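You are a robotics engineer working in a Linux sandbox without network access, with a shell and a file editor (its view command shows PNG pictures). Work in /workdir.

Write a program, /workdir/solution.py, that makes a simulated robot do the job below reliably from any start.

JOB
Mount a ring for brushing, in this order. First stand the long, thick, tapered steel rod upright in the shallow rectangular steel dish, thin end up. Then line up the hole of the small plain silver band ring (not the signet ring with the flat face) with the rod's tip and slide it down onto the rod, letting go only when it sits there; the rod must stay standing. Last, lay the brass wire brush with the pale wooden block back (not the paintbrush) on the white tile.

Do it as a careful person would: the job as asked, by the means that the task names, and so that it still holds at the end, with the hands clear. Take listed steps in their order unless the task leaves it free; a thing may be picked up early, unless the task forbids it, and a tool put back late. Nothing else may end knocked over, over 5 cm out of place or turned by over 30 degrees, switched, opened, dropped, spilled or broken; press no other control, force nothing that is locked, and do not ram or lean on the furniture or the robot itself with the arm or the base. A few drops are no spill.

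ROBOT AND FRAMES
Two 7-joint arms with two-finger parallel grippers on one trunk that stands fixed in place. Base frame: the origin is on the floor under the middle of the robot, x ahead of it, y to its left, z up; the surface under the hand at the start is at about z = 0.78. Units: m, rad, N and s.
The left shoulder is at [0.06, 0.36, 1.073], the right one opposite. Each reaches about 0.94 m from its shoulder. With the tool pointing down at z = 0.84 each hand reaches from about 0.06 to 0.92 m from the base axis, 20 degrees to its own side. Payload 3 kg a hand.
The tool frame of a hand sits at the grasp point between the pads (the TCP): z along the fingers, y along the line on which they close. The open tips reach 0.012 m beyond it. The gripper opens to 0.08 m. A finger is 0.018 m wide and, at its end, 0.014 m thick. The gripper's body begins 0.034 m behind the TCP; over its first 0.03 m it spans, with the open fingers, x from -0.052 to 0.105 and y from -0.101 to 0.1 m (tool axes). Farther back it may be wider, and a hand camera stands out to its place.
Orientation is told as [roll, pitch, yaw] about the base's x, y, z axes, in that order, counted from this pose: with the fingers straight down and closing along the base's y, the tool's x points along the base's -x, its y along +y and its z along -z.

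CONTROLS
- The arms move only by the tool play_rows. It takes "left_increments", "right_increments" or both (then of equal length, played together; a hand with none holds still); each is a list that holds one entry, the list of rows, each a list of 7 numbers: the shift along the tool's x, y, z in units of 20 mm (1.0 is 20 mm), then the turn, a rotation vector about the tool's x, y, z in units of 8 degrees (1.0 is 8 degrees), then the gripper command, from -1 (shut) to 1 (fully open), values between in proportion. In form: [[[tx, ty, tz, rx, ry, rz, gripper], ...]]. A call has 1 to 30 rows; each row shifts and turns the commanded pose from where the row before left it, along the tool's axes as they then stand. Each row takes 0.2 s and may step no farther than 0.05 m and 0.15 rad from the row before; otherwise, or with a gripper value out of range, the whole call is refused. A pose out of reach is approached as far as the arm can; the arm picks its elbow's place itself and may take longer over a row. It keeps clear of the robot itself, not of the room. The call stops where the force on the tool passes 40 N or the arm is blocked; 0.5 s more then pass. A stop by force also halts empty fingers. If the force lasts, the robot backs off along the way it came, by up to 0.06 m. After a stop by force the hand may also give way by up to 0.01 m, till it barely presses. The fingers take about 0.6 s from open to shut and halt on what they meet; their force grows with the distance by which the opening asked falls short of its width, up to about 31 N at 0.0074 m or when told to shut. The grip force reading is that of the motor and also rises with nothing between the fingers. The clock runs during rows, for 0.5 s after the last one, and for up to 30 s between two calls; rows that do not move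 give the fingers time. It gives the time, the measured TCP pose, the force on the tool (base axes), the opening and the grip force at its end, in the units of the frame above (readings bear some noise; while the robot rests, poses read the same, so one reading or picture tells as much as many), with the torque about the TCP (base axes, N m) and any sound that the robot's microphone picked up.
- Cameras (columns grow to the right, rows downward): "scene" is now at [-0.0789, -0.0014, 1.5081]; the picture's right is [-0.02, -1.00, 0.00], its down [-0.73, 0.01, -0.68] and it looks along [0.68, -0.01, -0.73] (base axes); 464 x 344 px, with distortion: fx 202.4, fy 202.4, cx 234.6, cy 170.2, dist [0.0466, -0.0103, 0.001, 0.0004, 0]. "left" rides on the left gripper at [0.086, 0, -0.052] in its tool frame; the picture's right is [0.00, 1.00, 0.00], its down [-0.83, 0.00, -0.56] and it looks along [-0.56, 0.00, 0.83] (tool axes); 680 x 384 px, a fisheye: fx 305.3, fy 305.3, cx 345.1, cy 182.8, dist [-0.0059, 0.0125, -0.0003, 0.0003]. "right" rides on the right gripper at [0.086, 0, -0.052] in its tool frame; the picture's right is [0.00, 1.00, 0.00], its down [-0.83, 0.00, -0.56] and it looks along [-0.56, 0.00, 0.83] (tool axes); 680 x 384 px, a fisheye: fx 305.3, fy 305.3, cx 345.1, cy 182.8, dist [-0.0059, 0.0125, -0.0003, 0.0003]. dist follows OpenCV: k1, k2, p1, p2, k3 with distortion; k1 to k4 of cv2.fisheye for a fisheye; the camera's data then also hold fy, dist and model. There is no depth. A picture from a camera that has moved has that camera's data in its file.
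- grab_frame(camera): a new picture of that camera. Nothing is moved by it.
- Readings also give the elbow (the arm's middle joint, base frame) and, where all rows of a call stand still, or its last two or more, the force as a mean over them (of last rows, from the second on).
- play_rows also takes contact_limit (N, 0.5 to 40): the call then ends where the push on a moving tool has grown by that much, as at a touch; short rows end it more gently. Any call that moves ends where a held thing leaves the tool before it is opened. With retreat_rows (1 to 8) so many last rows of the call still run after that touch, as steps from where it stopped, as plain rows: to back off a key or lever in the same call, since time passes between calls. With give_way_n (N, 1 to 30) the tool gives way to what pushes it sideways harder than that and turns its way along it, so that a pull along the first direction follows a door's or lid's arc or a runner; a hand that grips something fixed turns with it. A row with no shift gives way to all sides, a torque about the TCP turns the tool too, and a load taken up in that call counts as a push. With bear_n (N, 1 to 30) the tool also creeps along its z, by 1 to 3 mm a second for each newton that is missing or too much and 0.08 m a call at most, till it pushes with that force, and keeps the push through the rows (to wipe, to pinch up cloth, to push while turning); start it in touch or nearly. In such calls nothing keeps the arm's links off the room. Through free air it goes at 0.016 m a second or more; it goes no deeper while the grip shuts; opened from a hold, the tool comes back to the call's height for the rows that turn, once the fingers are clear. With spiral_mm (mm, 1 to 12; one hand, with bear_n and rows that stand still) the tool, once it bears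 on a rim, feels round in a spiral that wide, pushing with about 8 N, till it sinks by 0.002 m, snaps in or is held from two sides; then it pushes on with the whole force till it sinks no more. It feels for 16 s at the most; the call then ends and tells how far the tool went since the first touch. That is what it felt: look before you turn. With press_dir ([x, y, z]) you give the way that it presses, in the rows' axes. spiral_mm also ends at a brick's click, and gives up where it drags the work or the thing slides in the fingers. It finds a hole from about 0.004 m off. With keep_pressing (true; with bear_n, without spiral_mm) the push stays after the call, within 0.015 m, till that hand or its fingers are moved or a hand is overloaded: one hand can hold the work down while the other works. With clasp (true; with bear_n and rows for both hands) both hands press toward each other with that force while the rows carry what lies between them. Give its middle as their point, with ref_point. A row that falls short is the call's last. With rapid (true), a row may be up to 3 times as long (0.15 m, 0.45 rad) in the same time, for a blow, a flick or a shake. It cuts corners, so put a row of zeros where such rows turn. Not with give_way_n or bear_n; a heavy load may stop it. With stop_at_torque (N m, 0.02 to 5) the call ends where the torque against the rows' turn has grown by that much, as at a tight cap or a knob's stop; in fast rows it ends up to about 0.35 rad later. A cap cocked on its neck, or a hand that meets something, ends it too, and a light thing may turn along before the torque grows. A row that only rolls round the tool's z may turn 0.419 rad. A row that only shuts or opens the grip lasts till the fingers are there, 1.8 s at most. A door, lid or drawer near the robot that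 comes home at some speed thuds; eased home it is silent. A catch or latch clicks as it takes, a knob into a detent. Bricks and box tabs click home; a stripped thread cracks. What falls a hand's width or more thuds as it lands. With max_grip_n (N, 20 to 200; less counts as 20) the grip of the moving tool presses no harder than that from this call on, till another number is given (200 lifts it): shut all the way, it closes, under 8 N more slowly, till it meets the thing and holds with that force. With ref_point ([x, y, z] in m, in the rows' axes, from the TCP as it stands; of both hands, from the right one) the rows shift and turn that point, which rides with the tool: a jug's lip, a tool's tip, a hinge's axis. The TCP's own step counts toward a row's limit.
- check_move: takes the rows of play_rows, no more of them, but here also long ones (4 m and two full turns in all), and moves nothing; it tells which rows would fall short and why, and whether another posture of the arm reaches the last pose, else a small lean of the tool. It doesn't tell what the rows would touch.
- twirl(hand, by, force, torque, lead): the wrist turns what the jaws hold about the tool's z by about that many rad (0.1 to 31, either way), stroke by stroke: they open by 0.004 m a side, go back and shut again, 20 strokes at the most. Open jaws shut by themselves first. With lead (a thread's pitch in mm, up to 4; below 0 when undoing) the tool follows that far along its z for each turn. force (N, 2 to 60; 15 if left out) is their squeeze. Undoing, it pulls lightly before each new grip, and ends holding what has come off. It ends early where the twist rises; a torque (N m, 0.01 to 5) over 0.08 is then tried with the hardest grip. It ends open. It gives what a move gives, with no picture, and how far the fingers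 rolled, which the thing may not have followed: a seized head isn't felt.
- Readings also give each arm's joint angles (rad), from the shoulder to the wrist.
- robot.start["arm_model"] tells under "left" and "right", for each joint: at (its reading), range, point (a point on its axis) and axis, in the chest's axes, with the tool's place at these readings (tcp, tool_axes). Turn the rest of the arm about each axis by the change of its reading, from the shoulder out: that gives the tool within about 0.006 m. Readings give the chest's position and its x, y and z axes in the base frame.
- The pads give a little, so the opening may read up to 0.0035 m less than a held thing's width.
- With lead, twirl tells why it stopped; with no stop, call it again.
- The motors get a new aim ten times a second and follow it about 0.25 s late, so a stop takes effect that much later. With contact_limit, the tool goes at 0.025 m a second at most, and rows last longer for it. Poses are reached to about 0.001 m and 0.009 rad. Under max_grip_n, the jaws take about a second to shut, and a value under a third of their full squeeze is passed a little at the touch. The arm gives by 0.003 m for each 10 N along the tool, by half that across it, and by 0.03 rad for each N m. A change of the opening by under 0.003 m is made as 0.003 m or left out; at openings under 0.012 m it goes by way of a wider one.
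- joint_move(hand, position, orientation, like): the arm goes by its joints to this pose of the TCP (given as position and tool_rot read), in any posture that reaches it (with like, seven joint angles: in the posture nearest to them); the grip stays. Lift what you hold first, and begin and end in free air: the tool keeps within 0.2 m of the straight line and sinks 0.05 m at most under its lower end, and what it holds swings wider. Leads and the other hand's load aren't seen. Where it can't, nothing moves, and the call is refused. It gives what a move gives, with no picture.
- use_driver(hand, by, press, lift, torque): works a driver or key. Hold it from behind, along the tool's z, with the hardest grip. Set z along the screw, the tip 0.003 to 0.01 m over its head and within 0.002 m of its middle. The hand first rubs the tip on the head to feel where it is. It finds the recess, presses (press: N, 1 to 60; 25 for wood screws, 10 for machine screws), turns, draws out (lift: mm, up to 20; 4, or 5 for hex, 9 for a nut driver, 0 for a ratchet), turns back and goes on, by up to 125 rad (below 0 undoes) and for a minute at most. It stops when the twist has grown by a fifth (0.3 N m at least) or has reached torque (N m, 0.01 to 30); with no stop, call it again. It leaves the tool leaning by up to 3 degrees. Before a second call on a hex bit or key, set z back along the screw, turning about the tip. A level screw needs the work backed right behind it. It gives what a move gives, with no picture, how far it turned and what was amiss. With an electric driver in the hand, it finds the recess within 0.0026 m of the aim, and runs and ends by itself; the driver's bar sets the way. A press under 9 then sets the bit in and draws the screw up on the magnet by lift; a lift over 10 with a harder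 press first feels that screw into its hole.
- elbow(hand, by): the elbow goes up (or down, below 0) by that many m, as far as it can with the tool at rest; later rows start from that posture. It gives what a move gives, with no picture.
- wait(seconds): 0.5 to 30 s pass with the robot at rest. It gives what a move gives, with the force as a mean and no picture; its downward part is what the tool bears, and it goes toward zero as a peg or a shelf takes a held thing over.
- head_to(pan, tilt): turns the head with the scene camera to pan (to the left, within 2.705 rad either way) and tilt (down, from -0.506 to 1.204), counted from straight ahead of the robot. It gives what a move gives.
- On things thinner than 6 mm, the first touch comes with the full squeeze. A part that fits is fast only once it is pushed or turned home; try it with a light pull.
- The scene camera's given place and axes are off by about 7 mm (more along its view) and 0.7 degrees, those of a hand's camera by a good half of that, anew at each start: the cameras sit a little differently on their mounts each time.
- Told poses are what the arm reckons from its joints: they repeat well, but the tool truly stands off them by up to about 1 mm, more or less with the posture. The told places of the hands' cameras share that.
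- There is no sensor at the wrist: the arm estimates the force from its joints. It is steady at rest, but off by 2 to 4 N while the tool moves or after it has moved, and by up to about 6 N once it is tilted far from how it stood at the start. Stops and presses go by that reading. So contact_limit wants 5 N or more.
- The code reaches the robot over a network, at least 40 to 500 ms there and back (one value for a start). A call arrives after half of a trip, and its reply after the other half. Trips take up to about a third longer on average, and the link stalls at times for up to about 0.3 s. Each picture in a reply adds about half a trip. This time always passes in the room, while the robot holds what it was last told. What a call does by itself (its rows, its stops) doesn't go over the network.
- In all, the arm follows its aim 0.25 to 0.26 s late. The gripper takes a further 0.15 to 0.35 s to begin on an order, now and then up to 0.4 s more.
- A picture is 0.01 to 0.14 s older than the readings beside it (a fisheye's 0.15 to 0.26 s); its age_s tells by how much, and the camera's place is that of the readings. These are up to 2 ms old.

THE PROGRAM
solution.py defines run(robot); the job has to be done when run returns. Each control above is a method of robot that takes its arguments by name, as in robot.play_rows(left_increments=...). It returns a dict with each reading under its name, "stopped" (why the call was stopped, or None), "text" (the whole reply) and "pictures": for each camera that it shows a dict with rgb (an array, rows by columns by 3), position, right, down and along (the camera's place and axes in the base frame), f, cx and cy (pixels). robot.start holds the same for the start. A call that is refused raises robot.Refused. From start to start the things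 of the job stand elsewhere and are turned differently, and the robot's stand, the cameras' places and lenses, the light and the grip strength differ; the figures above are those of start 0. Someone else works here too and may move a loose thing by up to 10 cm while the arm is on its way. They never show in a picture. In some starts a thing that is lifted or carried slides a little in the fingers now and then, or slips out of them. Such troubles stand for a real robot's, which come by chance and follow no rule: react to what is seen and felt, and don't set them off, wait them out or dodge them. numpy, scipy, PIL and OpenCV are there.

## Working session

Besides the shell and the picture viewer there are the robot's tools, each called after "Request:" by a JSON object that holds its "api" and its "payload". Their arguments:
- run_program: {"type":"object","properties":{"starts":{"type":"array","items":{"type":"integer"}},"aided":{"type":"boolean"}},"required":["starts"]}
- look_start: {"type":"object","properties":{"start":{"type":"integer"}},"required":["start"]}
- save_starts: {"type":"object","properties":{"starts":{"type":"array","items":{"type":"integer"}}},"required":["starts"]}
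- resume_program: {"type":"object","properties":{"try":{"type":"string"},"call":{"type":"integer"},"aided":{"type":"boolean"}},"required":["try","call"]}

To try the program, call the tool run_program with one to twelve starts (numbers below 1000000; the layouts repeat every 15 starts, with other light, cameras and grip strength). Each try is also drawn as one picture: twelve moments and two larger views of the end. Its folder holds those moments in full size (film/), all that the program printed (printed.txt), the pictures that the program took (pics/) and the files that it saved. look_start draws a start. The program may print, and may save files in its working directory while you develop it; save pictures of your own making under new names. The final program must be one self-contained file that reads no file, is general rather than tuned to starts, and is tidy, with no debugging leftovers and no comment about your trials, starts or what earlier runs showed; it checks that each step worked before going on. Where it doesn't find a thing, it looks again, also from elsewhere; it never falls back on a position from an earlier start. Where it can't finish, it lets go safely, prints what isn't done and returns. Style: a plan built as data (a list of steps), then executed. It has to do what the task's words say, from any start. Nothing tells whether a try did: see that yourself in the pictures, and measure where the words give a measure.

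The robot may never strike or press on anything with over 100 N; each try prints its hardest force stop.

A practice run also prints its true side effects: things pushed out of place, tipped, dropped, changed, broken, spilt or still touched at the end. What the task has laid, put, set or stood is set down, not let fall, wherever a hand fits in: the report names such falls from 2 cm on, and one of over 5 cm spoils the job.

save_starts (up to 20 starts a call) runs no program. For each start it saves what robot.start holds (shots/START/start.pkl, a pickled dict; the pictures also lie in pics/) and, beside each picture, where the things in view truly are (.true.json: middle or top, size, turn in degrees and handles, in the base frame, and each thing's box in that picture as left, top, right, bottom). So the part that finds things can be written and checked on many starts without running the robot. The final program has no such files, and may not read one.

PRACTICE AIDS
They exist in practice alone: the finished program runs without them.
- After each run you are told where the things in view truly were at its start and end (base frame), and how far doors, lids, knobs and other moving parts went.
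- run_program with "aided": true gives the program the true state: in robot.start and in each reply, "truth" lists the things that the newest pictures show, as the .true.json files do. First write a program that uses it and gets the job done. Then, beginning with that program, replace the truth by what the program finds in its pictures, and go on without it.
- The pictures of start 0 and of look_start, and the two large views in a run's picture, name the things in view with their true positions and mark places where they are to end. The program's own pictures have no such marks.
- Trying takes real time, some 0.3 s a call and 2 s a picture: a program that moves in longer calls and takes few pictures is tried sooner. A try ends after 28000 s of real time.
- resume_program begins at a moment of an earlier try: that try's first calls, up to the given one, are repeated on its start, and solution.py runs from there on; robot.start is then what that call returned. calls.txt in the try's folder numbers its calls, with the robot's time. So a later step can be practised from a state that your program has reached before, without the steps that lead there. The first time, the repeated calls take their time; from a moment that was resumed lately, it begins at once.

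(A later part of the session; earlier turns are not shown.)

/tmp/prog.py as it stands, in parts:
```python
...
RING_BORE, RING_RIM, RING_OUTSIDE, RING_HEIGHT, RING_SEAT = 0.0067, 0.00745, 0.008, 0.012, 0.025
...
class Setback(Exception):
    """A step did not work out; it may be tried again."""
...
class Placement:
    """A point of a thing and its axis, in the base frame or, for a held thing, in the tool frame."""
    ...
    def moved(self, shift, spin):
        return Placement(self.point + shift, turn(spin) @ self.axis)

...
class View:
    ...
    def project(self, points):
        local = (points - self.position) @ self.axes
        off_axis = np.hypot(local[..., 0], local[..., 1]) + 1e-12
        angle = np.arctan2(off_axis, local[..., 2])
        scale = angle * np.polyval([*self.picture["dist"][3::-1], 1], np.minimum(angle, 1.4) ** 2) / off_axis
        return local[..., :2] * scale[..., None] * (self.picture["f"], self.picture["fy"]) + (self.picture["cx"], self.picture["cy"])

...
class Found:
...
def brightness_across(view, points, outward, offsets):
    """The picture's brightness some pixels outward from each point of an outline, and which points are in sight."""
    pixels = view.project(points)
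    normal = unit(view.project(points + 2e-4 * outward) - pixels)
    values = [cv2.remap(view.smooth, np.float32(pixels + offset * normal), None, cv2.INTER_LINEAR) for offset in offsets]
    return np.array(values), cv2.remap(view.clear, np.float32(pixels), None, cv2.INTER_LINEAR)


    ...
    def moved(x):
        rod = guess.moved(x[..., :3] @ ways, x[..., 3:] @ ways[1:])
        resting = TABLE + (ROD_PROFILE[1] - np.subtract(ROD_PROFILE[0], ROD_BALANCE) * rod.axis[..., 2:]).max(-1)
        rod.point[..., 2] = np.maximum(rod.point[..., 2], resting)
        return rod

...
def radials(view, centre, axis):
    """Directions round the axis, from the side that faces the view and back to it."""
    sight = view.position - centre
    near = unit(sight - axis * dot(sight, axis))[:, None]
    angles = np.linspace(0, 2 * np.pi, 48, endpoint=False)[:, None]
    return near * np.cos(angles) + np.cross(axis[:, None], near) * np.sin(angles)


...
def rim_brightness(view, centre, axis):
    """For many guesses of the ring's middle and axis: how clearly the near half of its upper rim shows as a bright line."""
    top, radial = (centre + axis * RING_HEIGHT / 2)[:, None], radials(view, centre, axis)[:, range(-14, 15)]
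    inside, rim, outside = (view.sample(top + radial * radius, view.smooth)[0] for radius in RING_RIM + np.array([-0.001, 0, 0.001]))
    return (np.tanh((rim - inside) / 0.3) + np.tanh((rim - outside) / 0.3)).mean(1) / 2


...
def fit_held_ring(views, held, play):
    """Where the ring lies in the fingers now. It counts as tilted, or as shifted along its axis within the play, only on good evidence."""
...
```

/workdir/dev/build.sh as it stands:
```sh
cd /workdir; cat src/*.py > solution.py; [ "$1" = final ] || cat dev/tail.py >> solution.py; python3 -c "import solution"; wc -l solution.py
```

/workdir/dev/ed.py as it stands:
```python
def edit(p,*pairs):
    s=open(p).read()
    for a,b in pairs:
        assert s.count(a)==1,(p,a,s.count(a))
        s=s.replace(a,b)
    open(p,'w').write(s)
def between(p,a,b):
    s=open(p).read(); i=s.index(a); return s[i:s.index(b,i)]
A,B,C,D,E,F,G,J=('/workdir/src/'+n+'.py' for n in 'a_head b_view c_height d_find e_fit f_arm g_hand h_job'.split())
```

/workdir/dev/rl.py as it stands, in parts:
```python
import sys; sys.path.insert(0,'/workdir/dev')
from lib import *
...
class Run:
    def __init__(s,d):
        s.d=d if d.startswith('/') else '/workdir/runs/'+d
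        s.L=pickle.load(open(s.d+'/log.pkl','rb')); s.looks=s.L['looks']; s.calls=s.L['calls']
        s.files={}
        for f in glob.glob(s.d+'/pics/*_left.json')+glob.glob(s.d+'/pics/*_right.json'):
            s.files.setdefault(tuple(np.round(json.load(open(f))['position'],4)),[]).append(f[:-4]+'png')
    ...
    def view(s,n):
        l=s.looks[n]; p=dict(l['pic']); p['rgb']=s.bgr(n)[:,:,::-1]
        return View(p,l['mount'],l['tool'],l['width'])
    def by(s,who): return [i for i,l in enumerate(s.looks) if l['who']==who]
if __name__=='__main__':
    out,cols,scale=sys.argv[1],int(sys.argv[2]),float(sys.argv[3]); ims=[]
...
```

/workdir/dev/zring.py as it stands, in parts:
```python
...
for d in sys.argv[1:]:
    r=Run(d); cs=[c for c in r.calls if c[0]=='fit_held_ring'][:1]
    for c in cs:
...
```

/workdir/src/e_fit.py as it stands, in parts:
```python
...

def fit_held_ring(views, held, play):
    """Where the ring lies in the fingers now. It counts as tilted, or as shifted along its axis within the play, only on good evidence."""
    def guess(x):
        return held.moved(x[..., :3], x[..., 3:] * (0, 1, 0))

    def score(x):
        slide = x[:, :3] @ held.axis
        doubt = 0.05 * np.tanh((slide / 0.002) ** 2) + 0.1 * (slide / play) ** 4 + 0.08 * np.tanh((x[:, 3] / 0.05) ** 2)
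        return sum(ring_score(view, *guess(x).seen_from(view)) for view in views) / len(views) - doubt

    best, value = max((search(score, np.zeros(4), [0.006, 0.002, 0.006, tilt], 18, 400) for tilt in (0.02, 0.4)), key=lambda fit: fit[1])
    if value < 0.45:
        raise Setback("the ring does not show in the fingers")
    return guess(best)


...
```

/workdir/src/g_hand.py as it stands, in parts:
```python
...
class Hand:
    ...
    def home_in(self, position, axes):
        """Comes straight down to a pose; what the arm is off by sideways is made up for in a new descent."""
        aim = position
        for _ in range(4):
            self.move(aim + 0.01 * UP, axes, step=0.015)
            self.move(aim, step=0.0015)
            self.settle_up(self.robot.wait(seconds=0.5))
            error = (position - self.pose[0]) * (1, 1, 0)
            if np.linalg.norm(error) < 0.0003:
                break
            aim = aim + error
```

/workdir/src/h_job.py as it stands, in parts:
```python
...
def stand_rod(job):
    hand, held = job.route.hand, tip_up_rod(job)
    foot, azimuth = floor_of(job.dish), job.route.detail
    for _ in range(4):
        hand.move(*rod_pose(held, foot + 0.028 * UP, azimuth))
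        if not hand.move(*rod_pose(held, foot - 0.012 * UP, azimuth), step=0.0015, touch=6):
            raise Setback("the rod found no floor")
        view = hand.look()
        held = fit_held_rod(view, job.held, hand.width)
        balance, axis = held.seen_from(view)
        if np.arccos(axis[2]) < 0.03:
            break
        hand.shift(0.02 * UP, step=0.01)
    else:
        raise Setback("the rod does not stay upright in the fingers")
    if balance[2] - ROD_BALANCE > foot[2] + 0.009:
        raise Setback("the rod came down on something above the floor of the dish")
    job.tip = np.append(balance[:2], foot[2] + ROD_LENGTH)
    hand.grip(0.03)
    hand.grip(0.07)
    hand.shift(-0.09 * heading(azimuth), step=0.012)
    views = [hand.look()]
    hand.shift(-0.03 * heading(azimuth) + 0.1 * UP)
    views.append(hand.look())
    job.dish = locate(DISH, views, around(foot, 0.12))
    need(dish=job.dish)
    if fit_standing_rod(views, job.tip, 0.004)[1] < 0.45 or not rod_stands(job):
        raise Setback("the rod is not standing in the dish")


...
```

View /tmp/a.png

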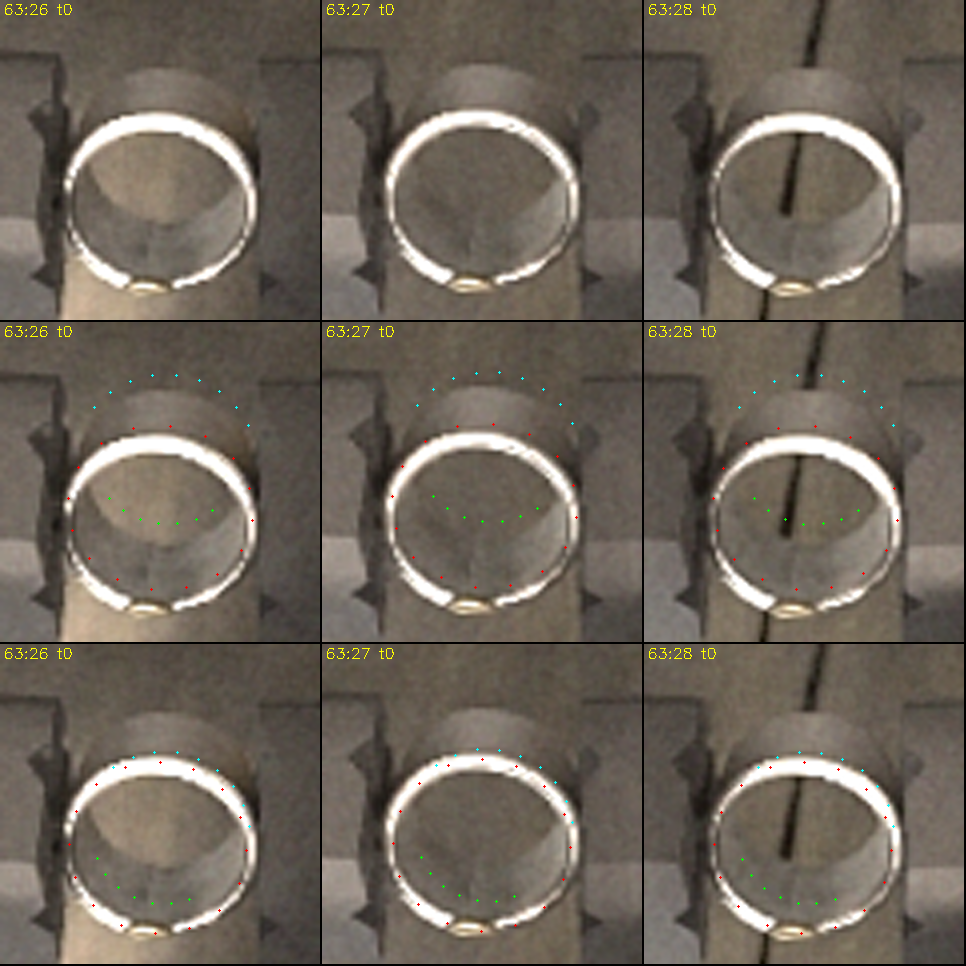

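```bash
cd /workdir; cat > dev/t_ring.py <<'E'
import sys; sys.path.insert(0,'/workdir/dev')
from rl import *
def cases():
    for d in sorted(glob.glob('/workdir/runs/01[5-9]_*')+glob.glob('/workdir/runs/0[2-9]*')):
        if not os.path.exists(d+'/log.pkl'): continue
        r=Run(d); nominal=None; last=-9
        for c in r.calls:
            if c[0]!='fit_held_ring': continue
            ns=c[1][0][1]
            if ns[0]!=last+1: nominal=Placement(**c[1][1][1])
            last=ns[-1]; tr=[r.looks[n] for n in ns if 'ring' in r.looks[n]['truth']]
            if not tr: continue
            true=np.mean([(np.array(l['truth']['ring']['centre'])-l['tool'][0])@l['tool'][1] for l in tr],0)
            yield os.path.basename(d).replace('start','')+':%d'%ns[0],[r.view(n) for n in ns],nominal,true,np.mean([l['truth']['ring']['tilt'] for l in tr])
if __name__=='__main__':
    if len(sys.argv)>1: exec(open(sys.argv[1]).read(),prog.__dict__)
    _s=prog.search; vals=[]
    def s2(*a,**k):
        r=_s(*a,**k); vals.append(r[1]); return r
    prog.search=s2; E=[]
    for name,vs,held,true,tilt in cases():
        perp=np.cross((0,1,0),held.axis); B=np.array([perp,(0,1,0),held.axis]); vals.clear()
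        try: h=prog.fit_held_ring(vs,held,0.006)
        except Setback: print(name,'NOT SEEN',np.round(vals,2)); continue
        e=B@(h.point-true)*1000; t=np.degrees(np.cross(held.axis,h.axis)[1]); E.append([*e,abs(t)-tilt])
        if abs(e[0])>0.7 or abs(e[1])>0.9 or abs(abs(t)-tilt)>2.5 or tilt>2 or max(vals)<0.75: print(name,'lean %.2f'%np.arctan2(held.axis[0],-held.axis[2]),'true-nom',(B@(true-held.point)*1000).round(1),'err',e.round(1),'tilt %.1f true %.0f'%(t,tilt),np.round(vals,2))
    E=np.array(E); print(len(E),'mean',E.mean(0).round(2),'sd',E.std(0).round(2))
E
dev/py dev/t_ring.py
```

```text
015_30:27 lean 0.78 true-nom [-1.   0.2  0.3] err [ 0.2  1.9 -0.4] tilt -0.1 true 0 [1.9 1.9]
015_30:30 lean 0.78 true-nom [-1.4 -0.4  0.4] err [ 2.2  2.  -0.4] tilt -17.5 true 1 [1.19 1.51]
015_30:31 lean 0.78 true-nom [-1.   0.6 -0. ] err [1.9 0.7 0.1] tilt -16.6 true 7 [1.27 1.45]
015_30:32 lean 0.78 true-nom [-1.3  0.3  0.3] err [ 2.4  1.5 -0.3] tilt -17.1 true 1 [1.21 1.51]
015_31:30 lean 0.78 true-nom [ 1.6  0.9 -0.3] err [ 1.4 -0.2  0.1] tilt -18.4 true 0 [1.6  1.68]
015_4:28 lean 0.78 true-nom [0.6 0.9 0.4] err [ 1.4 -0.5 -0.3] tilt -0.4 true 1 [1.53 1.53]
015_4:31 lean 0.78 true-nom [0.3 1.3 0.9] err [ 2.  -0.9 -1.1] tilt -0.6 true 2 [1.53 1.53]
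015_7:27 lean 0.78 true-nom [-0.5 -0.4  0. ] err [ 2.  -0.1 -0.6] tilt -0.9 true 0 [1.03 1.03]
015_7:30 lean 0.78 true-nom [-0.1 -0.7  0.1] err [ 2.6 -0.5 -4.3] tilt -0.4 true 3 [0.97 0.97]
016_36:46 lean 0.78 true-nom [0.9 0.1 0.4] err [ 0.6  1.2 -0.2] tilt -0.8 true 0 [1.43 1.43]
016_39:28 lean 0.78 true-nom [ 1.6  0.1 -0.1] err [0.8 2.  0.3] tilt -0.4 true 0 [1.79 1.79]
016_40:82 lean 0.40 true-nom [-0.8 -0.  -4.9] err [ 0.8  1.8 -0.9] tilt 0.3 true 2 [0.96 0.96]
016_40:85 lean 0.40 true-nom [-0.6  0.1 -5.5] err [ 0.6  1.8 -0.8] tilt 0.4 true 2 [1.01 1.01]
016_40:88 lean 0.40 true-nom [-0.5  0.1 -6.2] err [-0.2  1.7 -0. ] tilt 0.4 true 2 [0.92 0.92]
016_40:91 lean 0.40 true-nom [-0.3  0.3 -6.6] err [-0.3  1.4 -0.2] tilt 0.1 true 3 [0.9 0.9]
016_40:114 lean 0.40 true-nom [-0.4  0.2 -0.1] err [ 1.  -0.2  0.1] tilt -1.0 true 0 [1.64 1.64]
017_38:47 lean 0.78 true-nom [-0.1  0.2 -4.2] err [0.9 0.3 3.1] tilt -1.3 true 2 [1.52 1.52]
017_40:27 lean 0.60 true-nom [ 1.2  0.3 -1.3] err [0.2 0.5 0.6] tilt 2.2 true 4 [1.41 1.41]
017_42:27 lean 0.60 true-nom [-2.   0.5  0.6] err [ 0.8  1.5 -0.7] tilt -0.5 true 0 [1.13 1.13]
018_43:27 lean 0.78 true-nom [ 0.7  0.5 -1. ] err [ 0.5 -0.9  0.8] tilt 0.9 true 2 [1.82 1.82]
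018_44:27 lean 0.78 true-nom [-0.1 -0.2 -3. ] err [-0.2  2.4  2.1] tilt -1.2 true 1 [1.48 1.48]
018_45:27 lean 0.60 true-nom [ 3.1  0.6 -3.2] err [ 0.9 -1.4 -0.2] tilt 1.1 true 3 [1.4 1.4]
018_47:27 lean 0.60 true-nom [ 0.9 -0.7  0.2] err [1.1 1.1 0. ] tilt -0.2 true 1 [1.8 1.8]
020_49:67 lean 0.78 true-nom [-1.6 -0.1  0.4] err [ 1.4  1.  -0.3] tilt -0.4 true 1 [1.84 1.84]
020_50:47 lean 0.78 true-nom [-1.  -0.4 -0. ] err [ 1.3 -0.4 -0.1] tilt -0.6 true 0 [1.66 1.66]
020_50:70 lean 0.78 true-nom [-1.1 -0.2  0. ] err [ 1.  -0.3  0.2] tilt -0.4 true 0 [1.69 1.69]
020_51:46 lean 0.78 true-nom [ 0.7 -0.2  0.1] err [ 0.7  0.8 -0.2] tilt -0.4 true 0 [1.54 1.54]
023_62:26 lean 0.78 true-nom [ 0.9 -0.1  0.5] err [ 0.1  1.3 -0.2] tilt -0.4 true 1 [1.83 1.83]
023_63:26 lean 0.60 true-nom [0.8 0.3 0.4] err [ 4.1 -0.7 -3.6] tilt -18.0 true 0 [1.31 1.37]
023_63:29 lean 0.60 true-nom [1.4 0.2 0.3] err [ 2.1 -0.6 -1.3] tilt -18.8 true 5 [1.31 1.52]
023_63:32 lean 0.60 true-nom [1.  0.3 0.2] err [ 2.4 -0.5 -0.8] tilt -18.9 true 5 [1.29 1.53]
023_63:35 lean 0.60 true-nom [ 1.  -0.1  0.8] err [ 2.3 -0.3 -1.3] tilt -18.5 true 6 [1.27 1.54]
023_63:38 lean 0.60 true-nom [0.6 0.1 0.5] err [ 2.2 -0.3 -0.4] tilt -19.7 true 10 [1.24 1.53]
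43 mean [ 0.89  0.42 -0.22  2.73] sd [1.08 0.96 1.15 6.19]
```

```bash
cd /workdir; cat > dev/t_ring2.py <<'E'
from t_ring import *
import multiprocessing as mp
C=[c for c in cases() if c[4]<=1.5]
def one(a):
    i,var,dt=a; name,vs,held,true,tilt=C[i]
    exec(open(var).read(),prog.__dict__)
    g=held.moved(np.array([0.002,0,0.002])*np.sign(dt),np.array([0,dt,0]))
    try: h=prog.fit_held_ring(vs,g,0.006)
    except Setback: return np.nan,np.nan
    return np.degrees(np.cross(held.axis,h.axis)[1]),(h.point-true)@held.axis*1000
if __name__=='__main__':
  with mp.Pool(2) as p:
    for var in sys.argv[1:]:
        print(var,len(C))
        for dt in (0,-0.3,-0.15,0.15,0.3):
            o=np.array(p.map(one,[(i,var,dt) for i in range(len(C))])); t=o[:,0]
            print('  dt %.2f'%dt,'median %.1f'%np.nanmedian(t),'|t|>3: %d >5: %d >10: %d nan %d'%((abs(t)>3).sum(),(abs(t)>5).sum(),(abs(t)>10).sum(),np.isnan(t).sum()),'ax sd %.1f'%np.nanstd(o[:,1]),[C[i][0]+'/%.0f'%t[i] for i in np.flatnonzero(abs(t)>3)][:6],flush=True)
E
cat > /tmp/v0.py <<'E'
E
cat > /tmp/v1.py <<'E'
def ring_score(view, centre, axis):
    total, radial = 0.4 * rim_brightness(view, centre, axis), radials(view, centre, axis)
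    top = (centre + axis * RING_HEIGHT / 2)[:, None]
    for weight, drop, radius, way, arc in ((0.5, 0, RING_BORE, 1, range(-7, 8)), (0.6, 0, RING_OUTSIDE, -1, range(14, 35)),
                                            (0.3, RING_HEIGHT, RING_BORE, 1, range(17, 32)), (0.2, RING_HEIGHT, RING_OUTSIDE, -1, range(-8, 9))):
        upper = top + radius * radial[:, arc]
        points = upper - drop * axis[:, None]
        (behind, metal), _ = brightness_across(view, points, way * radial[:, arc], (-1.5, 1.5))
        apart = np.clip(np.linalg.norm(view.project(points) - view.project(upper), axis=-1) / 2.5 - 1, 0, 1) if drop else 1
        total += weight * (apart * np.tanh((metal - behind) / 0.4)).mean(1)
    return total
E
sed 's/np.tanh((metal - behind) \/ 0.4))/(np.abs(np.tanh((metal - behind) \/ 0.2)) if drop else np.tanh((metal - behind) \/ 0.4)))/' /tmp/v1.py > /tmp/v2.py
time dev/py dev/t_ring2.py /tmp/v0.py /tmp/v1.py /tmp/v2.py
```

```text
/tmp/v0.py 28
  dt 0.00 median -0.5 |t|>3: 4 >5: 4 >10: 4 nan 0 ax sd 0.9 ['015_30:30/-18', '015_30:32/-17', '015_31:30/-18', '023_63:26/-18']
  dt -0.30 median -1.5 |t|>3: 6 >5: 4 >10: 4 nan 0 ax sd 0.8 ['015_30:30/-17', '015_30:32/-17', '015_31:30/-18', '018_44:27/-3', '020_48:27/-3', '023_63:26/-18']
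  dt -0.15 median -1.5 |t|>3: 7 >5: 5 >10: 4 nan 0 ax sd 1.0 ['015_30:30/-17', '015_30:32/-17', '015_31:30/-18', '015_7:27/-9', '018_44:27/-3', '020_48:27/-3']
  dt 0.15 median -1.5 |t|>3: 6 >5: 4 >10: 4 nan 0 ax sd 0.8 ['015_30:30/-17', '015_30:32/-17', '015_31:30/-18', '018_44:27/-3', '020_48:27/-4', '023_63:26/-18']
  dt 0.30 median -1.5 |t|>3: 7 >5: 4 >10: 3 nan 0 ax sd 0.9 ['015_30:30/-17', '015_30:32/-18', '015_31:30/-6', '016_36:46/-4', '018_44:27/-3', '020_48:27/-4']
/tmp/v1.py 28
  dt 0.00 median -0.4 |t|>3: 3 >5: 3 >10: 3 nan 0 ax sd 0.6 ['015_30:30/-11', '015_30:32/-12', '015_31:30/-22']
  dt -0.30 median -1.0 |t|>3: 5 >5: 4 >10: 4 nan 0 ax sd 0.8 ['015_30:30/-17', '015_30:32/-16', '015_31:30/-22', '020_48:27/-4', '023_63:26/-16']
  dt -0.15 median -1.0 |t|>3: 5 >5: 4 >10: 3 nan 0 ax sd 0.7 ['015_30:30/-11', '015_30:32/-11', '015_31:30/-22', '020_48:27/-4', '023_63:26/-8']
  dt 0.15 median -0.9 |t|>3: 5 >5: 4 >10: 3 nan 0 ax sd 1.1 ['015_30:30/-21', '015_30:32/-11', '015_31:30/9', '020_48:27/-4', '023_63:26/-15']
  dt 0.30 median -1.0 |t|>3: 5 >5: 3 >10: 3 nan 0 ax sd 0.9 ['015_30:30/-12', '015_30:32/-12', '015_31:30/-4', '020_48:27/-4', '023_63:26/-15']
/tmp/v2.py 28
  dt 0.00 median -0.2 |t|>3: 2 >5: 2 >10: 2 nan 0 ax sd 0.6 ['015_30:30/-21', '015_30:32/-21']
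  dt -0.30 median -0.7 |t|>3: 2 >5: 2 >10: 2 nan 0 ax sd 0.6 ['015_30:30/-18', '015_30:32/-18']
  dt -0.15 median -0.6 |t|>3: 2 >5: 2 >10: 2 nan 0 ax sd 0.6 ['015_30:30/-21', '015_30:32/-21']
  dt 0.15 median -0.7 |t|>3: 3 >5: 2 >10: 2 nan 0 ax sd 0.7 ['015_30:30/-21', '015_30:32/-21', '020_48:27/-3']
  dt 0.30 median -0.8 |t|>3: 3 >5: 2 >10: 2 nan 0 ax sd 0.8 ['015_30:30/-21', '015_30:32/-21', '020_48:27/-3']
real	3m25.190s
user	5m56.410s
sys	0m0.465s
```

```bash
cd /workdir; dev/py dev/rl.py /tmp/a.png 3 0.6 015_start30:27,30,32 015_start31:28,30 020_start48:27
```

```text
(no output)
```

View /tmp/a.png

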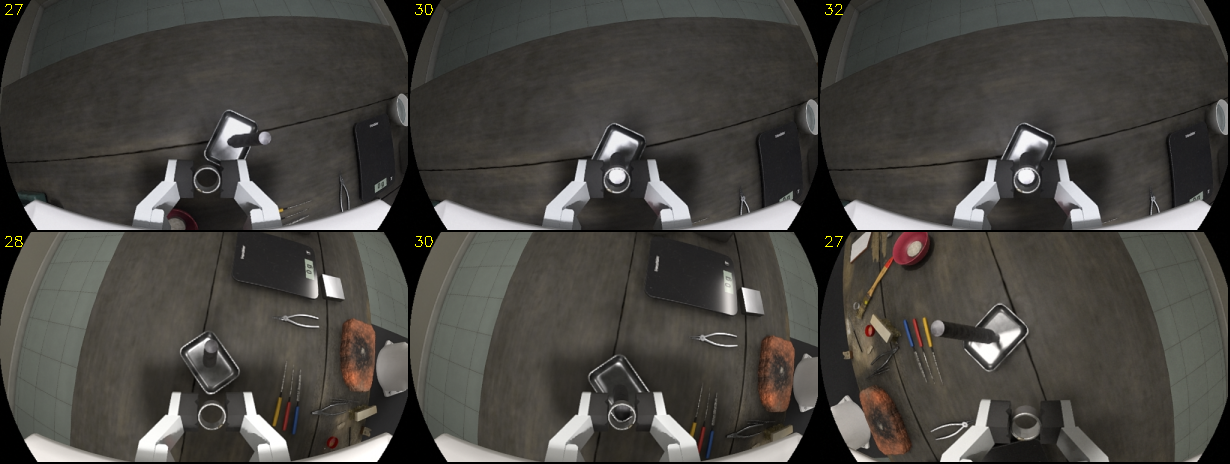

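```bash
cd /workdir; cat > /tmp/e.py <<'E'
import sys; sys.path.insert(0,'/workdir/dev')
from ed import *
edit(E,(between(E,'def ring_score','def fit_held_ring'),'''def ring_score(view, centre, axis):
    """How well the ring fits: its bright upper rim with both edges, and its lower edges where they show apart from that rim."""
    total, radial = 0.4 * rim_brightness(view, centre, axis), radials(view, centre, axis)
    top, drop = (centre + axis * RING_HEIGHT / 2)[:, None], RING_HEIGHT * axis[:, None]

    def contrast(points, inward):
        (behind, metal), _ = brightness_across(view, points, inward, (-1.5, 1.5))
        return metal - behind

    for weight, radius, way, arc in ((0.5, RING_BORE, 1, range(-7, 8)), (0.6, RING_OUTSIDE, -1, range(14, 35))):
        total += weight * np.tanh(contrast(top + radius * radial[:, arc], way * radial[:, arc]) / 0.4).mean(1)
    for weight, radius, arc in ((0.3, RING_BORE, range(17, 32)), (0.2, RING_OUTSIDE, range(-8, 9))):
        upper = top + radius * radial[:, arc]
        apart = np.clip(np.linalg.norm(view.project(upper - drop) - view.project(upper), axis=-1) / 2.5 - 1, 0, 1)
        total += weight * (apart * np.tanh(np.abs(contrast(upper - drop, radial[:, arc])) / 0.2)).mean(1)
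    return total


'''),('''    if value < 0.45:
        raise Setback("the ring does not''','''    if value < 0.6:
        raise Setback("the ring does not'''))
edit(G,('for _ in range(4):','for _ in range(6):'),('< 0.0003','< 0.0004'),('aim = aim + error','aim = aim + 0.6 * error'))
E
python3 /tmp/e.py; sed -i 's/if abs(e\[0\])>0.7.*max(vals)<0.75:/if abs(abs(t)-tilt)>2 or tilt>2 or max(vals)<1.3:/' dev/t_ring.py; dev/py dev/t_ring.py; sh dev/build.sh
```

```text
015_30:30 lean 0.78 true-nom [-1.4 -0.4  0.4] err [ 2.4  2.  -0.2] tilt -21.2 true 1 [1.27 1.54]
015_30:31 lean 0.78 true-nom [-1.   0.6 -0. ] err [2.6 0.8 0. ] tilt -22.8 true 7 [1.29 1.5 ]
015_30:32 lean 0.78 true-nom [-1.3  0.3  0.3] err [ 2.6  1.5 -0. ] tilt -21.3 true 1 [1.28 1.55]
015_7:27 lean 0.78 true-nom [-0.5 -0.4  0. ] err [ 2.1 -0.1 -0.6] tilt -1.1 true 0 [1.15 1.15]
015_7:30 lean 0.78 true-nom [-0.1 -0.7  0.1] err [ 2.5 -0.4 -4.1] tilt 0.3 true 3 [1.23 1.23]
016_40:82 lean 0.40 true-nom [-0.8 -0.  -4.9] err [ 0.7  1.8 -0.7] tilt 0.4 true 2 [1.1 1.1]
016_40:85 lean 0.40 true-nom [-0.6  0.1 -5.5] err [ 0.4  1.6 -0.6] tilt 0.6 true 2 [1.16 1.16]
016_40:88 lean 0.40 true-nom [-0.5  0.1 -6.2] err [-0.2  1.6 -0.1] tilt 0.2 true 2 [1.08 1.08]
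016_40:91 lean 0.40 true-nom [-0.3  0.3 -6.6] err [-0.4  1.3 -0. ] tilt 0.2 true 3 [1.06 1.06]
017_40:27 lean 0.60 true-nom [ 1.2  0.3 -1.3] err [0.3 0.5 0.4] tilt 1.7 true 4 [1.52 1.52]
017_42:27 lean 0.60 true-nom [-2.   0.5  0.6] err [ 0.8  1.5 -0.7] tilt -0.5 true 0 [1.24 1.24]
018_43:27 lean 0.78 true-nom [ 0.7  0.5 -1. ] err [ 0.5 -0.9  0.8] tilt 0.9 true 2 [1.92 1.92]
018_45:27 lean 0.60 true-nom [ 3.1  0.6 -3.2] err [ 0.9 -1.4 -0.2] tilt 1.0 true 3 [1.52 1.52]
020_48:27 lean 0.60 true-nom [1.9 0.1 0.2] err [-0.2 -0.7 -0.5] tilt -0.6 true 0 [1.12 1.12]
023_63:29 lean 0.60 true-nom [1.4 0.2 0.3] err [ 0.  -0.4  0.3] tilt -5.3 true 5 [1.51 1.51]
023_63:32 lean 0.60 true-nom [1.  0.3 0.2] err [ 0.4 -0.4  0.6] tilt -5.0 true 5 [1.51 1.51]
023_63:35 lean 0.60 true-nom [ 1.  -0.1  0.8] err [ 0.6 -0.2 -0.1] tilt -7.2 true 6 [1.52 1.52]
023_63:38 lean 0.60 true-nom [0.6 0.1 0.5] err [ 1.2 -0.3 -0.2] tilt -10.7 true 10 [1.57 1.57]
43 mean [0.59 0.42 0.02 1.04] sd [0.93 0.94 0.96 5.01]
1501 solution.py
```

Request:
{"api": "run_program", "payload": {"starts": [64,65,66,67,68]}}

```text
start 64: the program ran to its end; ended at 530 s after 311 calls; force stops 0; side effects: none; picture: runs/024_start64/film.png
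truly, at the start (base frame, m): ring mandrel middle [0.679, 0.034, 0.789], turned 152.0 degrees; done dish top [0.658, -0.37, 0.784], turned 51.0 degrees; brass wire brush middle [0.241, -0.224, 0.798], turned -165.0 degrees; white tile top [0.295, 0.143, 0.786], turned -94.0 degrees; polishing mop middle [0.52, 0.283, 0.888], turned to -0.0 degrees (shut 0.0, open 360.0); steel dish middle [0.658, -0.37, 0.789], turned 51.0 degrees; square needle file middle [0.489, -0.254, 0.783], turned -92.0 degrees; fine emery stick middle [0.454, 0.199, 0.783], turned -89.0 degrees; round-nose pliers handle middle [0.464, -0.411, 0.783], turned to 0.0 degrees (shut 0.0, open 28.0); round needle file middle [0.467, -0.246, 0.783], turned -89.0 degrees; bench polisher middle [0.52, 0.42, 0.859], turned -90.0 degrees; round-nose pliers middle [0.47, -0.423, 0.784], turned 6.0 degrees; flat needle file middle [0.445, -0.238, 0.783], turned -86.0 degrees; coarse emery stick middle [0.428, 0.199, 0.783], turned -93.0 degrees; pink plastic bowl middle [0.505, -0.015, 0.8], turned -90.0 degrees; borax cake middle [0.505, -0.015, 0.794], turned -90.0 degrees
truly, at the end (base frame, m): ring mandrel middle [0.657, -0.367, 0.894], turned -47.0 degrees; done dish top [0.658, -0.37, 0.784], turned 51.0 degrees; plain band ring middle [0.656, -0.367, 0.979], turned -88.0 degrees; brass wire brush middle [0.298, 0.146, 0.805], turned -174.0 degrees; white tile top [0.295, 0.143, 0.786], turned -94.0 degrees; bath lid middle [0.469, -0.79, 0.908], turned to -0.0 degrees (shut 0.0, open 105.0); steel bench block middle [0.365, -0.53, 0.79], turned -82.0 degrees; scale tare button middle [0.439, -0.615, 0.799], slid to -0.0 (shut 0.0, open 0.002); bench polisher middle [0.52, 0.42, 0.859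], turned -90.0 degrees; ultrasonic bath middle [0.47, -0.79, 0.842], turned -90.0 degrees; bench polisher plug middle [0.62, 0.637, 0.885], turned 0.0 degrees; soldering brick middle [0.281, -0.364, 0.798], turned -90.0 degrees; scale middle [0.525, -0.56, 0.789], turned -90.0 degrees; bath switch middle [0.41, -0.84, 0.816], turned to 13.0 degrees (shut 13.0, open -13.0); polisher switch middle [0.456, 0.385, 0.809], turned to 13.0 degrees (shut 13.0, open -13.0); rouge bar middle [0.37, 0.37, 0.791], turned -75.0 degrees
truly, parts that move: polishing mop turns from 0 (shut) to 360 (open) degrees: -0 at the start, -0 to -0 on the way, -0 at the end; round-nose pliers handle turns from 0 (shut) to 28 (open) degrees: 0 at the start, 0 to 0 on the way, 0 at the end; flat-nose pliers handle turns from 0 (shut) to 28 (open) degrees: 0 at the start, 0 to 0 on the way, 0 at the end; tweezers arm turns from 0 (shut) to 4 (open) degrees: 0 at the start, 0 to 0 on the way, 0 at the end; catch drawer slides from 0 (shut) to 270 (open) mm: 0 at the start, 0 to 0 on the way, 0 at the end; scale tare button slides from 0 (shut) to 2 (open) mm: -0 at the start, -0 to -0 on the way, -0 at the end; bath lid turns from 0 (shut) to 105 (open) degrees: -0 at the start, -0 to -0 on the way, -0 at the end; polisher switch turns from 13 (shut) to -13 (open) degrees: 13 at the start, 13 to 13 on the way, 13 at the end
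Could not slide the ring onto the rod: the ring is not to be seen
END clock 529.9

start 65: the program ran to its end; ended at 316 s after 208 calls; force stops 0; side effects: none; picture: runs/024_start65/film.png
truly, at the start (base frame, m): ring mandrel middle [0.653, 0.073, 0.79], turned -128.0 degrees; done dish top [0.612, -0.316, 0.784], turned -68.0 degrees; plain band ring middle [0.478, 0.174, 0.786], turned -2.0 degrees; brass wire brush middle [0.241, -0.224, 0.798], turned -165.0 degrees; white tile top [0.295, 0.143, 0.786], turned -94.0 degrees; polishing mop middle [0.52, 0.283, 0.888], turned to -0.0 degrees (shut 0.0, open 360.0); bench polisher middle [0.52, 0.42, 0.859], turned -90.0 degrees; square needle file middle [0.489, -0.254, 0.783], turned -92.0 degrees; round needle file middle [0.467, -0.246, 0.783], turned -89.0 degrees; polisher switch middle [0.456, 0.385, 0.809], turned to 13.0 degrees (shut 13.0, open -13.0); flat needle file middle [0.445, -0.238, 0.783], turned -86.0 degrees; fine emery stick middle [0.454, 0.199, 0.783], turned -89.0 degrees; steel dish middle [0.612, -0.316, 0.789], turned -68.0 degrees; coarse emery stick middle [0.428, 0.199, 0.783], turned -93.0 degrees; pink plastic bowl middle [0.505, -0.015, 0.8], turned -90.0 degrees; borax cake middle [0.505, -0.015, 0.794], turned -90.0 degrees
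truly, at the end (base frame, m): ring mandrel middle [0.612, -0.314, 0.894], turned 105.0 degrees; done dish top [0.612, -0.316, 0.784], turned -68.0 degrees; plain band ring middle [0.612, -0.314, 0.979], turned -54.0 degrees; brass wire brush middle [0.298, 0.147, 0.805], turned -176.0 degrees; white tile top [0.295, 0.143, 0.786], turned -94.0 degrees; bath lid middle [0.469, -0.79, 0.908], turned to -0.0 degrees (shut 0.0, open 105.0); steel bench block middle [0.365, -0.53, 0.79], turned -82.0 degrees; scale tare button middle [0.439, -0.615, 0.799], slid to -0.0 (shut 0.0, open 0.002); bench polisher middle [0.52, 0.42, 0.859], turned -90.0 degrees; ultrasonic bath middle [0.47, -0.79, 0.842], turned -90.0 degrees; bench polisher plug middle [0.62, 0.637, 0.885], turned 0.0 degrees; soldering brick middle [0.281, -0.364, 0.798], turned -90.0 degrees; scale middle [0.525, -0.56, 0.789], turned -90.0 degrees; bath switch middle [0.41, -0.84, 0.816], turned to 13.0 degrees (shut 13.0, open -13.0); rouge bar middle [0.37, 0.37, 0.791], turned -75.0 degrees; polisher switch middle [0.456, 0.385, 0.809], turned to 13.0 degrees (shut 13.0, open -13.0)
truly, parts that move: polishing mop turns from 0 (shut) to 360 (open) degrees: -0 at the start, -0 to -0 on the way, -0 at the end; polisher switch turns from 13 (shut) to -13 (open) degrees: 13 at the start, 13 to 13 on the way, 13 at the end; flat-nose pliers handle turns from 0 (shut) to 28 (open) degrees: 0 at the start, 0 to 0 on the way, 0 at the end; round-nose pliers handle turns from 0 (shut) to 28 (open) degrees: 0 at the start, 0 to 0 on the way, 0 at the end; scale tare button slides from 0 (shut) to 2 (open) mm: -0 at the start, -0 to -0 on the way, -0 at the end; tweezers arm turns from 0 (shut) to 4 (open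) degrees: 0 at the start, 0 to 0 on the way, 0 at the end; bath lid turns from 0 (shut) to 105 (open) degrees: -0 at the start, -0 to -0 on the way, -0 at the end; catch drawer slides from 0 (shut) to 270 (open) mm: 0 at the start, 0 to 0 on the way, 0 at the end
END clock 315.5

start 66: the program ran to its end; ended at 437 s after 296 calls; force stops 0; side effects: none; picture: runs/024_start66/film.png
truly, at the start (base frame, m): ring mandrel middle [0.658, -0.148, 0.79], turned 92.0 degrees; done dish top [0.564, -0.315, 0.784], turned -80.0 degrees; plain band ring middle [0.489, 0.103, 0.786], turned 151.0 degrees; brass wire brush middle [0.41, -0.305, 0.798], turned 96.0 degrees; white tile top [0.295, 0.143, 0.786], turned -94.0 degrees; pink plastic bowl middle [0.505, -0.015, 0.8], turned -90.0 degrees; borax cake middle [0.505, -0.015, 0.794], turned -90.0 degrees; round needle file middle [0.467, -0.246, 0.783], turned -89.0 degrees; square needle file middle [0.489, -0.254, 0.783], turned -92.0 degrees; flat needle file middle [0.445, -0.238, 0.783], turned -86.0 degrees; fine emery stick middle [0.454, 0.2, 0.783], turned -89.0 degrees; flat-nose pliers middle [0.35, -0.228, 0.784], turned 9.0 degrees; coarse emery stick middle [0.428, 0.2, 0.783], turned -93.0 degrees; flat-nose pliers handle middle [0.35, -0.217, 0.783], turned to 0.0 degrees (shut 0.0, open 28.0); polishing mop middle [0.52, 0.283, 0.888], turned to -0.0 degrees (shut 0.0, open 360.0); steel dish middle [0.564, -0.315, 0.789], turned -80.0 degrees
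truly, at the end (base frame, m): ring mandrel middle [0.56, -0.312, 0.894], turned 10.0 degrees; done dish top [0.564, -0.315, 0.784], turned -80.0 degrees; plain band ring middle [0.56, -0.312, 0.979], turned -96.0 degrees; brass wire brush middle [0.3, 0.146, 0.805], turned 4.0 degrees; white tile top [0.295, 0.143, 0.786], turned -94.0 degrees; bath lid middle [0.469, -0.79, 0.908], turned to -0.0 degrees (shut 0.0, open 105.0); steel bench block middle [0.365, -0.53, 0.79], turned -82.0 degrees; scale tare button middle [0.439, -0.615, 0.799], slid to -0.0 (shut 0.0, open 0.002); bench polisher middle [0.52, 0.42, 0.859], turned -90.0 degrees; ultrasonic bath middle [0.47, -0.79, 0.842], turned -90.0 degrees; soldering brick middle [0.281, -0.364, 0.798], turned -90.0 degrees; scale middle [0.525, -0.56, 0.789], turned -90.0 degrees; bath switch middle [0.41, -0.84, 0.816], turned to 13.0 degrees (shut 13.0, open -13.0); polisher switch middle [0.455, 0.385, 0.809], turned to 13.0 degrees (shut 13.0, open -13.0); rouge bar middle [0.37, 0.37, 0.791], turned -75.0 degrees; round-nose pliers middle [0.471, -0.423, 0.784], turned 6.0 degrees
truly, parts that move: flat-nose pliers handle turns from 0 (shut) to 28 (open) degrees: 0 at the start, 0 to 0 on the way, 0 at the end; polishing mop turns from 0 (shut) to 360 (open) degrees: -0 at the start, -0 to -0 on the way, -0 at the end; round-nose pliers handle turns from 0 (shut) to 28 (open) degrees: 0 at the start, 0 to 0 on the way, 0 at the end; tweezers arm turns from 0 (shut) to 4 (open) degrees: 0 at the start, 0 to 0 on the way, 0 at the end; scale tare button slides from 0 (shut) to 2 (open) mm: -0 at the start, -0 to -0 on the way, -0 at the end; bath lid turns from 0 (shut) to 105 (open) degrees: -0 at the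 start, -0 to -0 on the way, -0 at the end; polisher switch turns from 13 (shut) to -13 (open) degrees: 13 at the start, 13 to 13 on the way, 13 at the end; catch drawer slides from 0 (shut) to 270 (open) mm: 0 at the start, 0 to 0 on the way, 0 at the end
Could not slide the ring onto the rod: the ring is not to be seen
END clock 437.3

start 67: the program ran to its end; ended at 405 s after 289 calls; force stops 0; side effects: none; picture: runs/024_start67/film.png
truly, at the start (base frame, m): ring mandrel middle [0.632, 0.008, 0.789], turned 117.0 degrees; done dish top [0.612, -0.192, 0.784], turned 117.0 degrees; plain band ring middle [0.39, -0.132, 0.786], turned 55.0 degrees; brass wire brush middle [0.241, -0.223, 0.798], turned -165.0 degrees; white tile top [0.295, 0.143, 0.786], turned -94.0 degrees; polishing mop middle [0.52, 0.283, 0.888], turned to -0.0 degrees (shut 0.0, open 360.0); round-nose pliers handle middle [0.464, -0.411, 0.783], turned to 0.0 degrees (shut 0.0, open 28.0); round-nose pliers middle [0.471, -0.423, 0.784], turned 6.0 degrees; square needle file middle [0.489, -0.254, 0.783], turned -92.0 degrees; fine emery stick middle [0.454, 0.2, 0.783], turned -89.0 degrees; round needle file middle [0.467, -0.246, 0.783], turned -89.0 degrees; flat needle file middle [0.445, -0.238, 0.783], turned -86.0 degrees; coarse emery stick middle [0.428, 0.2, 0.783], turned -93.0 degrees; scale middle [0.525, -0.56, 0.789], turned -90.0 degrees; steel dish middle [0.612, -0.192, 0.789], turned 117.0 degrees; bench polisher middle [0.52, 0.42, 0.859], turned -90.0 degrees
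truly, at the end (base frame, m): ring mandrel middle [0.611, -0.189, 0.894], turned -172.0 degrees; done dish top [0.612, -0.192, 0.784], turned 117.0 degrees; brass wire brush middle [0.298, 0.147, 0.805], turned -175.0 degrees; white tile top [0.295, 0.143, 0.786], turned -94.0 degrees; bath lid middle [0.469, -0.79, 0.908], turned to -0.0 degrees (shut 0.0, open 105.0); steel bench block middle [0.365, -0.53, 0.79], turned -82.0 degrees; scale tare button middle [0.439, -0.615, 0.799], slid to -0.0 (shut 0.0, open 0.002); bench polisher middle [0.52, 0.42, 0.859], turned -90.0 degrees; ultrasonic bath middle [0.47, -0.79, 0.842], turned -90.0 degrees; bench polisher plug middle [0.62, 0.638, 0.885], turned 0.0 degrees; soldering brick middle [0.281, -0.364, 0.798], turned -90.0 degrees; scale middle [0.525, -0.56, 0.789], turned -90.0 degrees; bath switch middle [0.41, -0.84, 0.816], turned to 13.0 degrees (shut 13.0, open -13.0); polisher switch middle [0.455, 0.385, 0.809], turned to 13.0 degrees (shut 13.0, open -13.0); rouge bar middle [0.37, 0.37, 0.791], turned -75.0 degrees; round-nose pliers middle [0.471, -0.423, 0.784], turned 6.0 degrees
truly, parts that move: polishing mop turns from 0 (shut) to 360 (open) degrees: -0 at the start, -0 to -0 on the way, -0 at the end; round-nose pliers handle turns from 0 (shut) to 28 (open) degrees: 0 at the start, 0 to 0 on the way, 0 at the end; polisher switch turns from 13 (shut) to -13 (open) degrees: 13 at the start, 13 to 13 on the way, 13 at the end; flat-nose pliers handle turns from 0 (shut) to 28 (open) degrees: 0 at the start, 0 to 0 on the way, 0 at the end; scale tare button slides from 0 (shut) to 2 (open) mm: -0 at the start, -0 to -0 on the way, -0 at the end; tweezers arm turns from 0 (shut) to 4 (open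) degrees: 0 at the start, 0 to 0 on the way, 0 at the end; bath lid turns from 0 (shut) to 105 (open) degrees: -0 at the start, -0 to -0 on the way, -0 at the end; catch drawer slides from 0 (shut) to 270 (open) mm: 0 at the start, 0 to 0 on the way, 0 at the end
Could not slide the ring onto the rod: the ring is not to be seen
END clock 405.2

start 68: the program ran to its end; ended at 301 s after 206 calls; force stops 0; side effects: none; picture: runs/024_start68/film.png
truly, at the start (base frame, m): ring mandrel middle [0.66, -0.092, 0.789], turned 121.0 degrees; done dish top [0.654, -0.308, 0.784], turned -139.0 degrees; brass wire brush middle [0.251, -0.221, 0.798], turned -175.0 degrees; white tile top [0.295, 0.143, 0.786], turned -94.0 degrees; polishing mop middle [0.52, 0.283, 0.888], turned to -0.0 degrees (shut 0.0, open 360.0); fine emery stick middle [0.454, 0.2, 0.783], turned -89.0 degrees; coarse emery stick middle [0.428, 0.2, 0.783], turned -93.0 degrees; bench polisher middle [0.52, 0.42, 0.859], turned -90.0 degrees; polisher switch middle [0.455, 0.385, 0.809], turned to 13.0 degrees (shut 13.0, open -13.0); pink plastic bowl middle [0.505, -0.015, 0.8], turned -90.0 degrees; borax cake middle [0.505, -0.015, 0.794], turned -90.0 degrees; rouge bar middle [0.37, 0.37, 0.791], turned -75.0 degrees; white tile offcut middle [0.301, 0.145, 0.783], turned -90.0 degrees; steel dish middle [0.654, -0.308, 0.789], turned -139.0 degrees; square needle file middle [0.489, -0.254, 0.783], turned -92.0 degrees; round-nose pliers handle middle [0.464, -0.411, 0.783], turned to 0.0 degrees (shut 0.0, open 28.0)
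truly, at the end (base frame, m): ring mandrel middle [0.654, -0.306, 0.894], turned -44.0 degrees; done dish top [0.654, -0.308, 0.784], turned -139.0 degrees; plain band ring middle [0.654, -0.306, 0.979], turned -150.0 degrees; brass wire brush middle [0.298, 0.147, 0.805], turned -176.0 degrees; white tile top [0.295, 0.143, 0.786], turned -94.0 degrees; bath lid middle [0.469, -0.79, 0.908], turned to -0.0 degrees (shut 0.0, open 105.0); steel bench block middle [0.365, -0.53, 0.79], turned -82.0 degrees; scale tare button middle [0.439, -0.615, 0.799], slid to -0.0 (shut 0.0, open 0.002); bench polisher middle [0.52, 0.42, 0.859], turned -90.0 degrees; ultrasonic bath middle [0.47, -0.79, 0.842], turned -90.0 degrees; bench polisher plug middle [0.62, 0.638, 0.885], turned 0.0 degrees; soldering brick middle [0.281, -0.364, 0.798], turned -90.0 degrees; scale middle [0.525, -0.56, 0.789], turned -90.0 degrees; bath switch middle [0.41, -0.84, 0.816], turned to 13.0 degrees (shut 13.0, open -13.0); polisher switch middle [0.455, 0.385, 0.809], turned to 13.0 degrees (shut 13.0, open -13.0); rouge bar middle [0.37, 0.37, 0.791], turned -75.0 degrees
truly, parts that move: polishing mop turns from 0 (shut) to 360 (open) degrees: -0 at the start, -0 to -0 on the way, -0 at the end; polisher switch turns from 13 (shut) to -13 (open) degrees: 13 at the start, 13 to 13 on the way, 13 at the end; round-nose pliers handle turns from 0 (shut) to 28 (open) degrees: 0 at the start, 0 to 0 on the way, 0 at the end; flat-nose pliers handle turns from 0 (shut) to 28 (open) degrees: 0 at the start, 0 to 0 on the way, 0 at the end; tweezers arm turns from 0 (shut) to 4 (open) degrees: 0 at the start, 0 to 0 on the way, 0 at the end; scale tare button slides from 0 (shut) to 2 (open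) mm: -0 at the start, -0 to -0 on the way, -0 at the end; bath lid turns from 0 (shut) to 105 (open) degrees: -0 at the start, -0 to -0 on the way, -0 at the end; bath switch turns from 13 (shut) to -13 (open) degrees: 13 at the start, 13 to 13 on the way, 13 at the end
END clock 301.1
```

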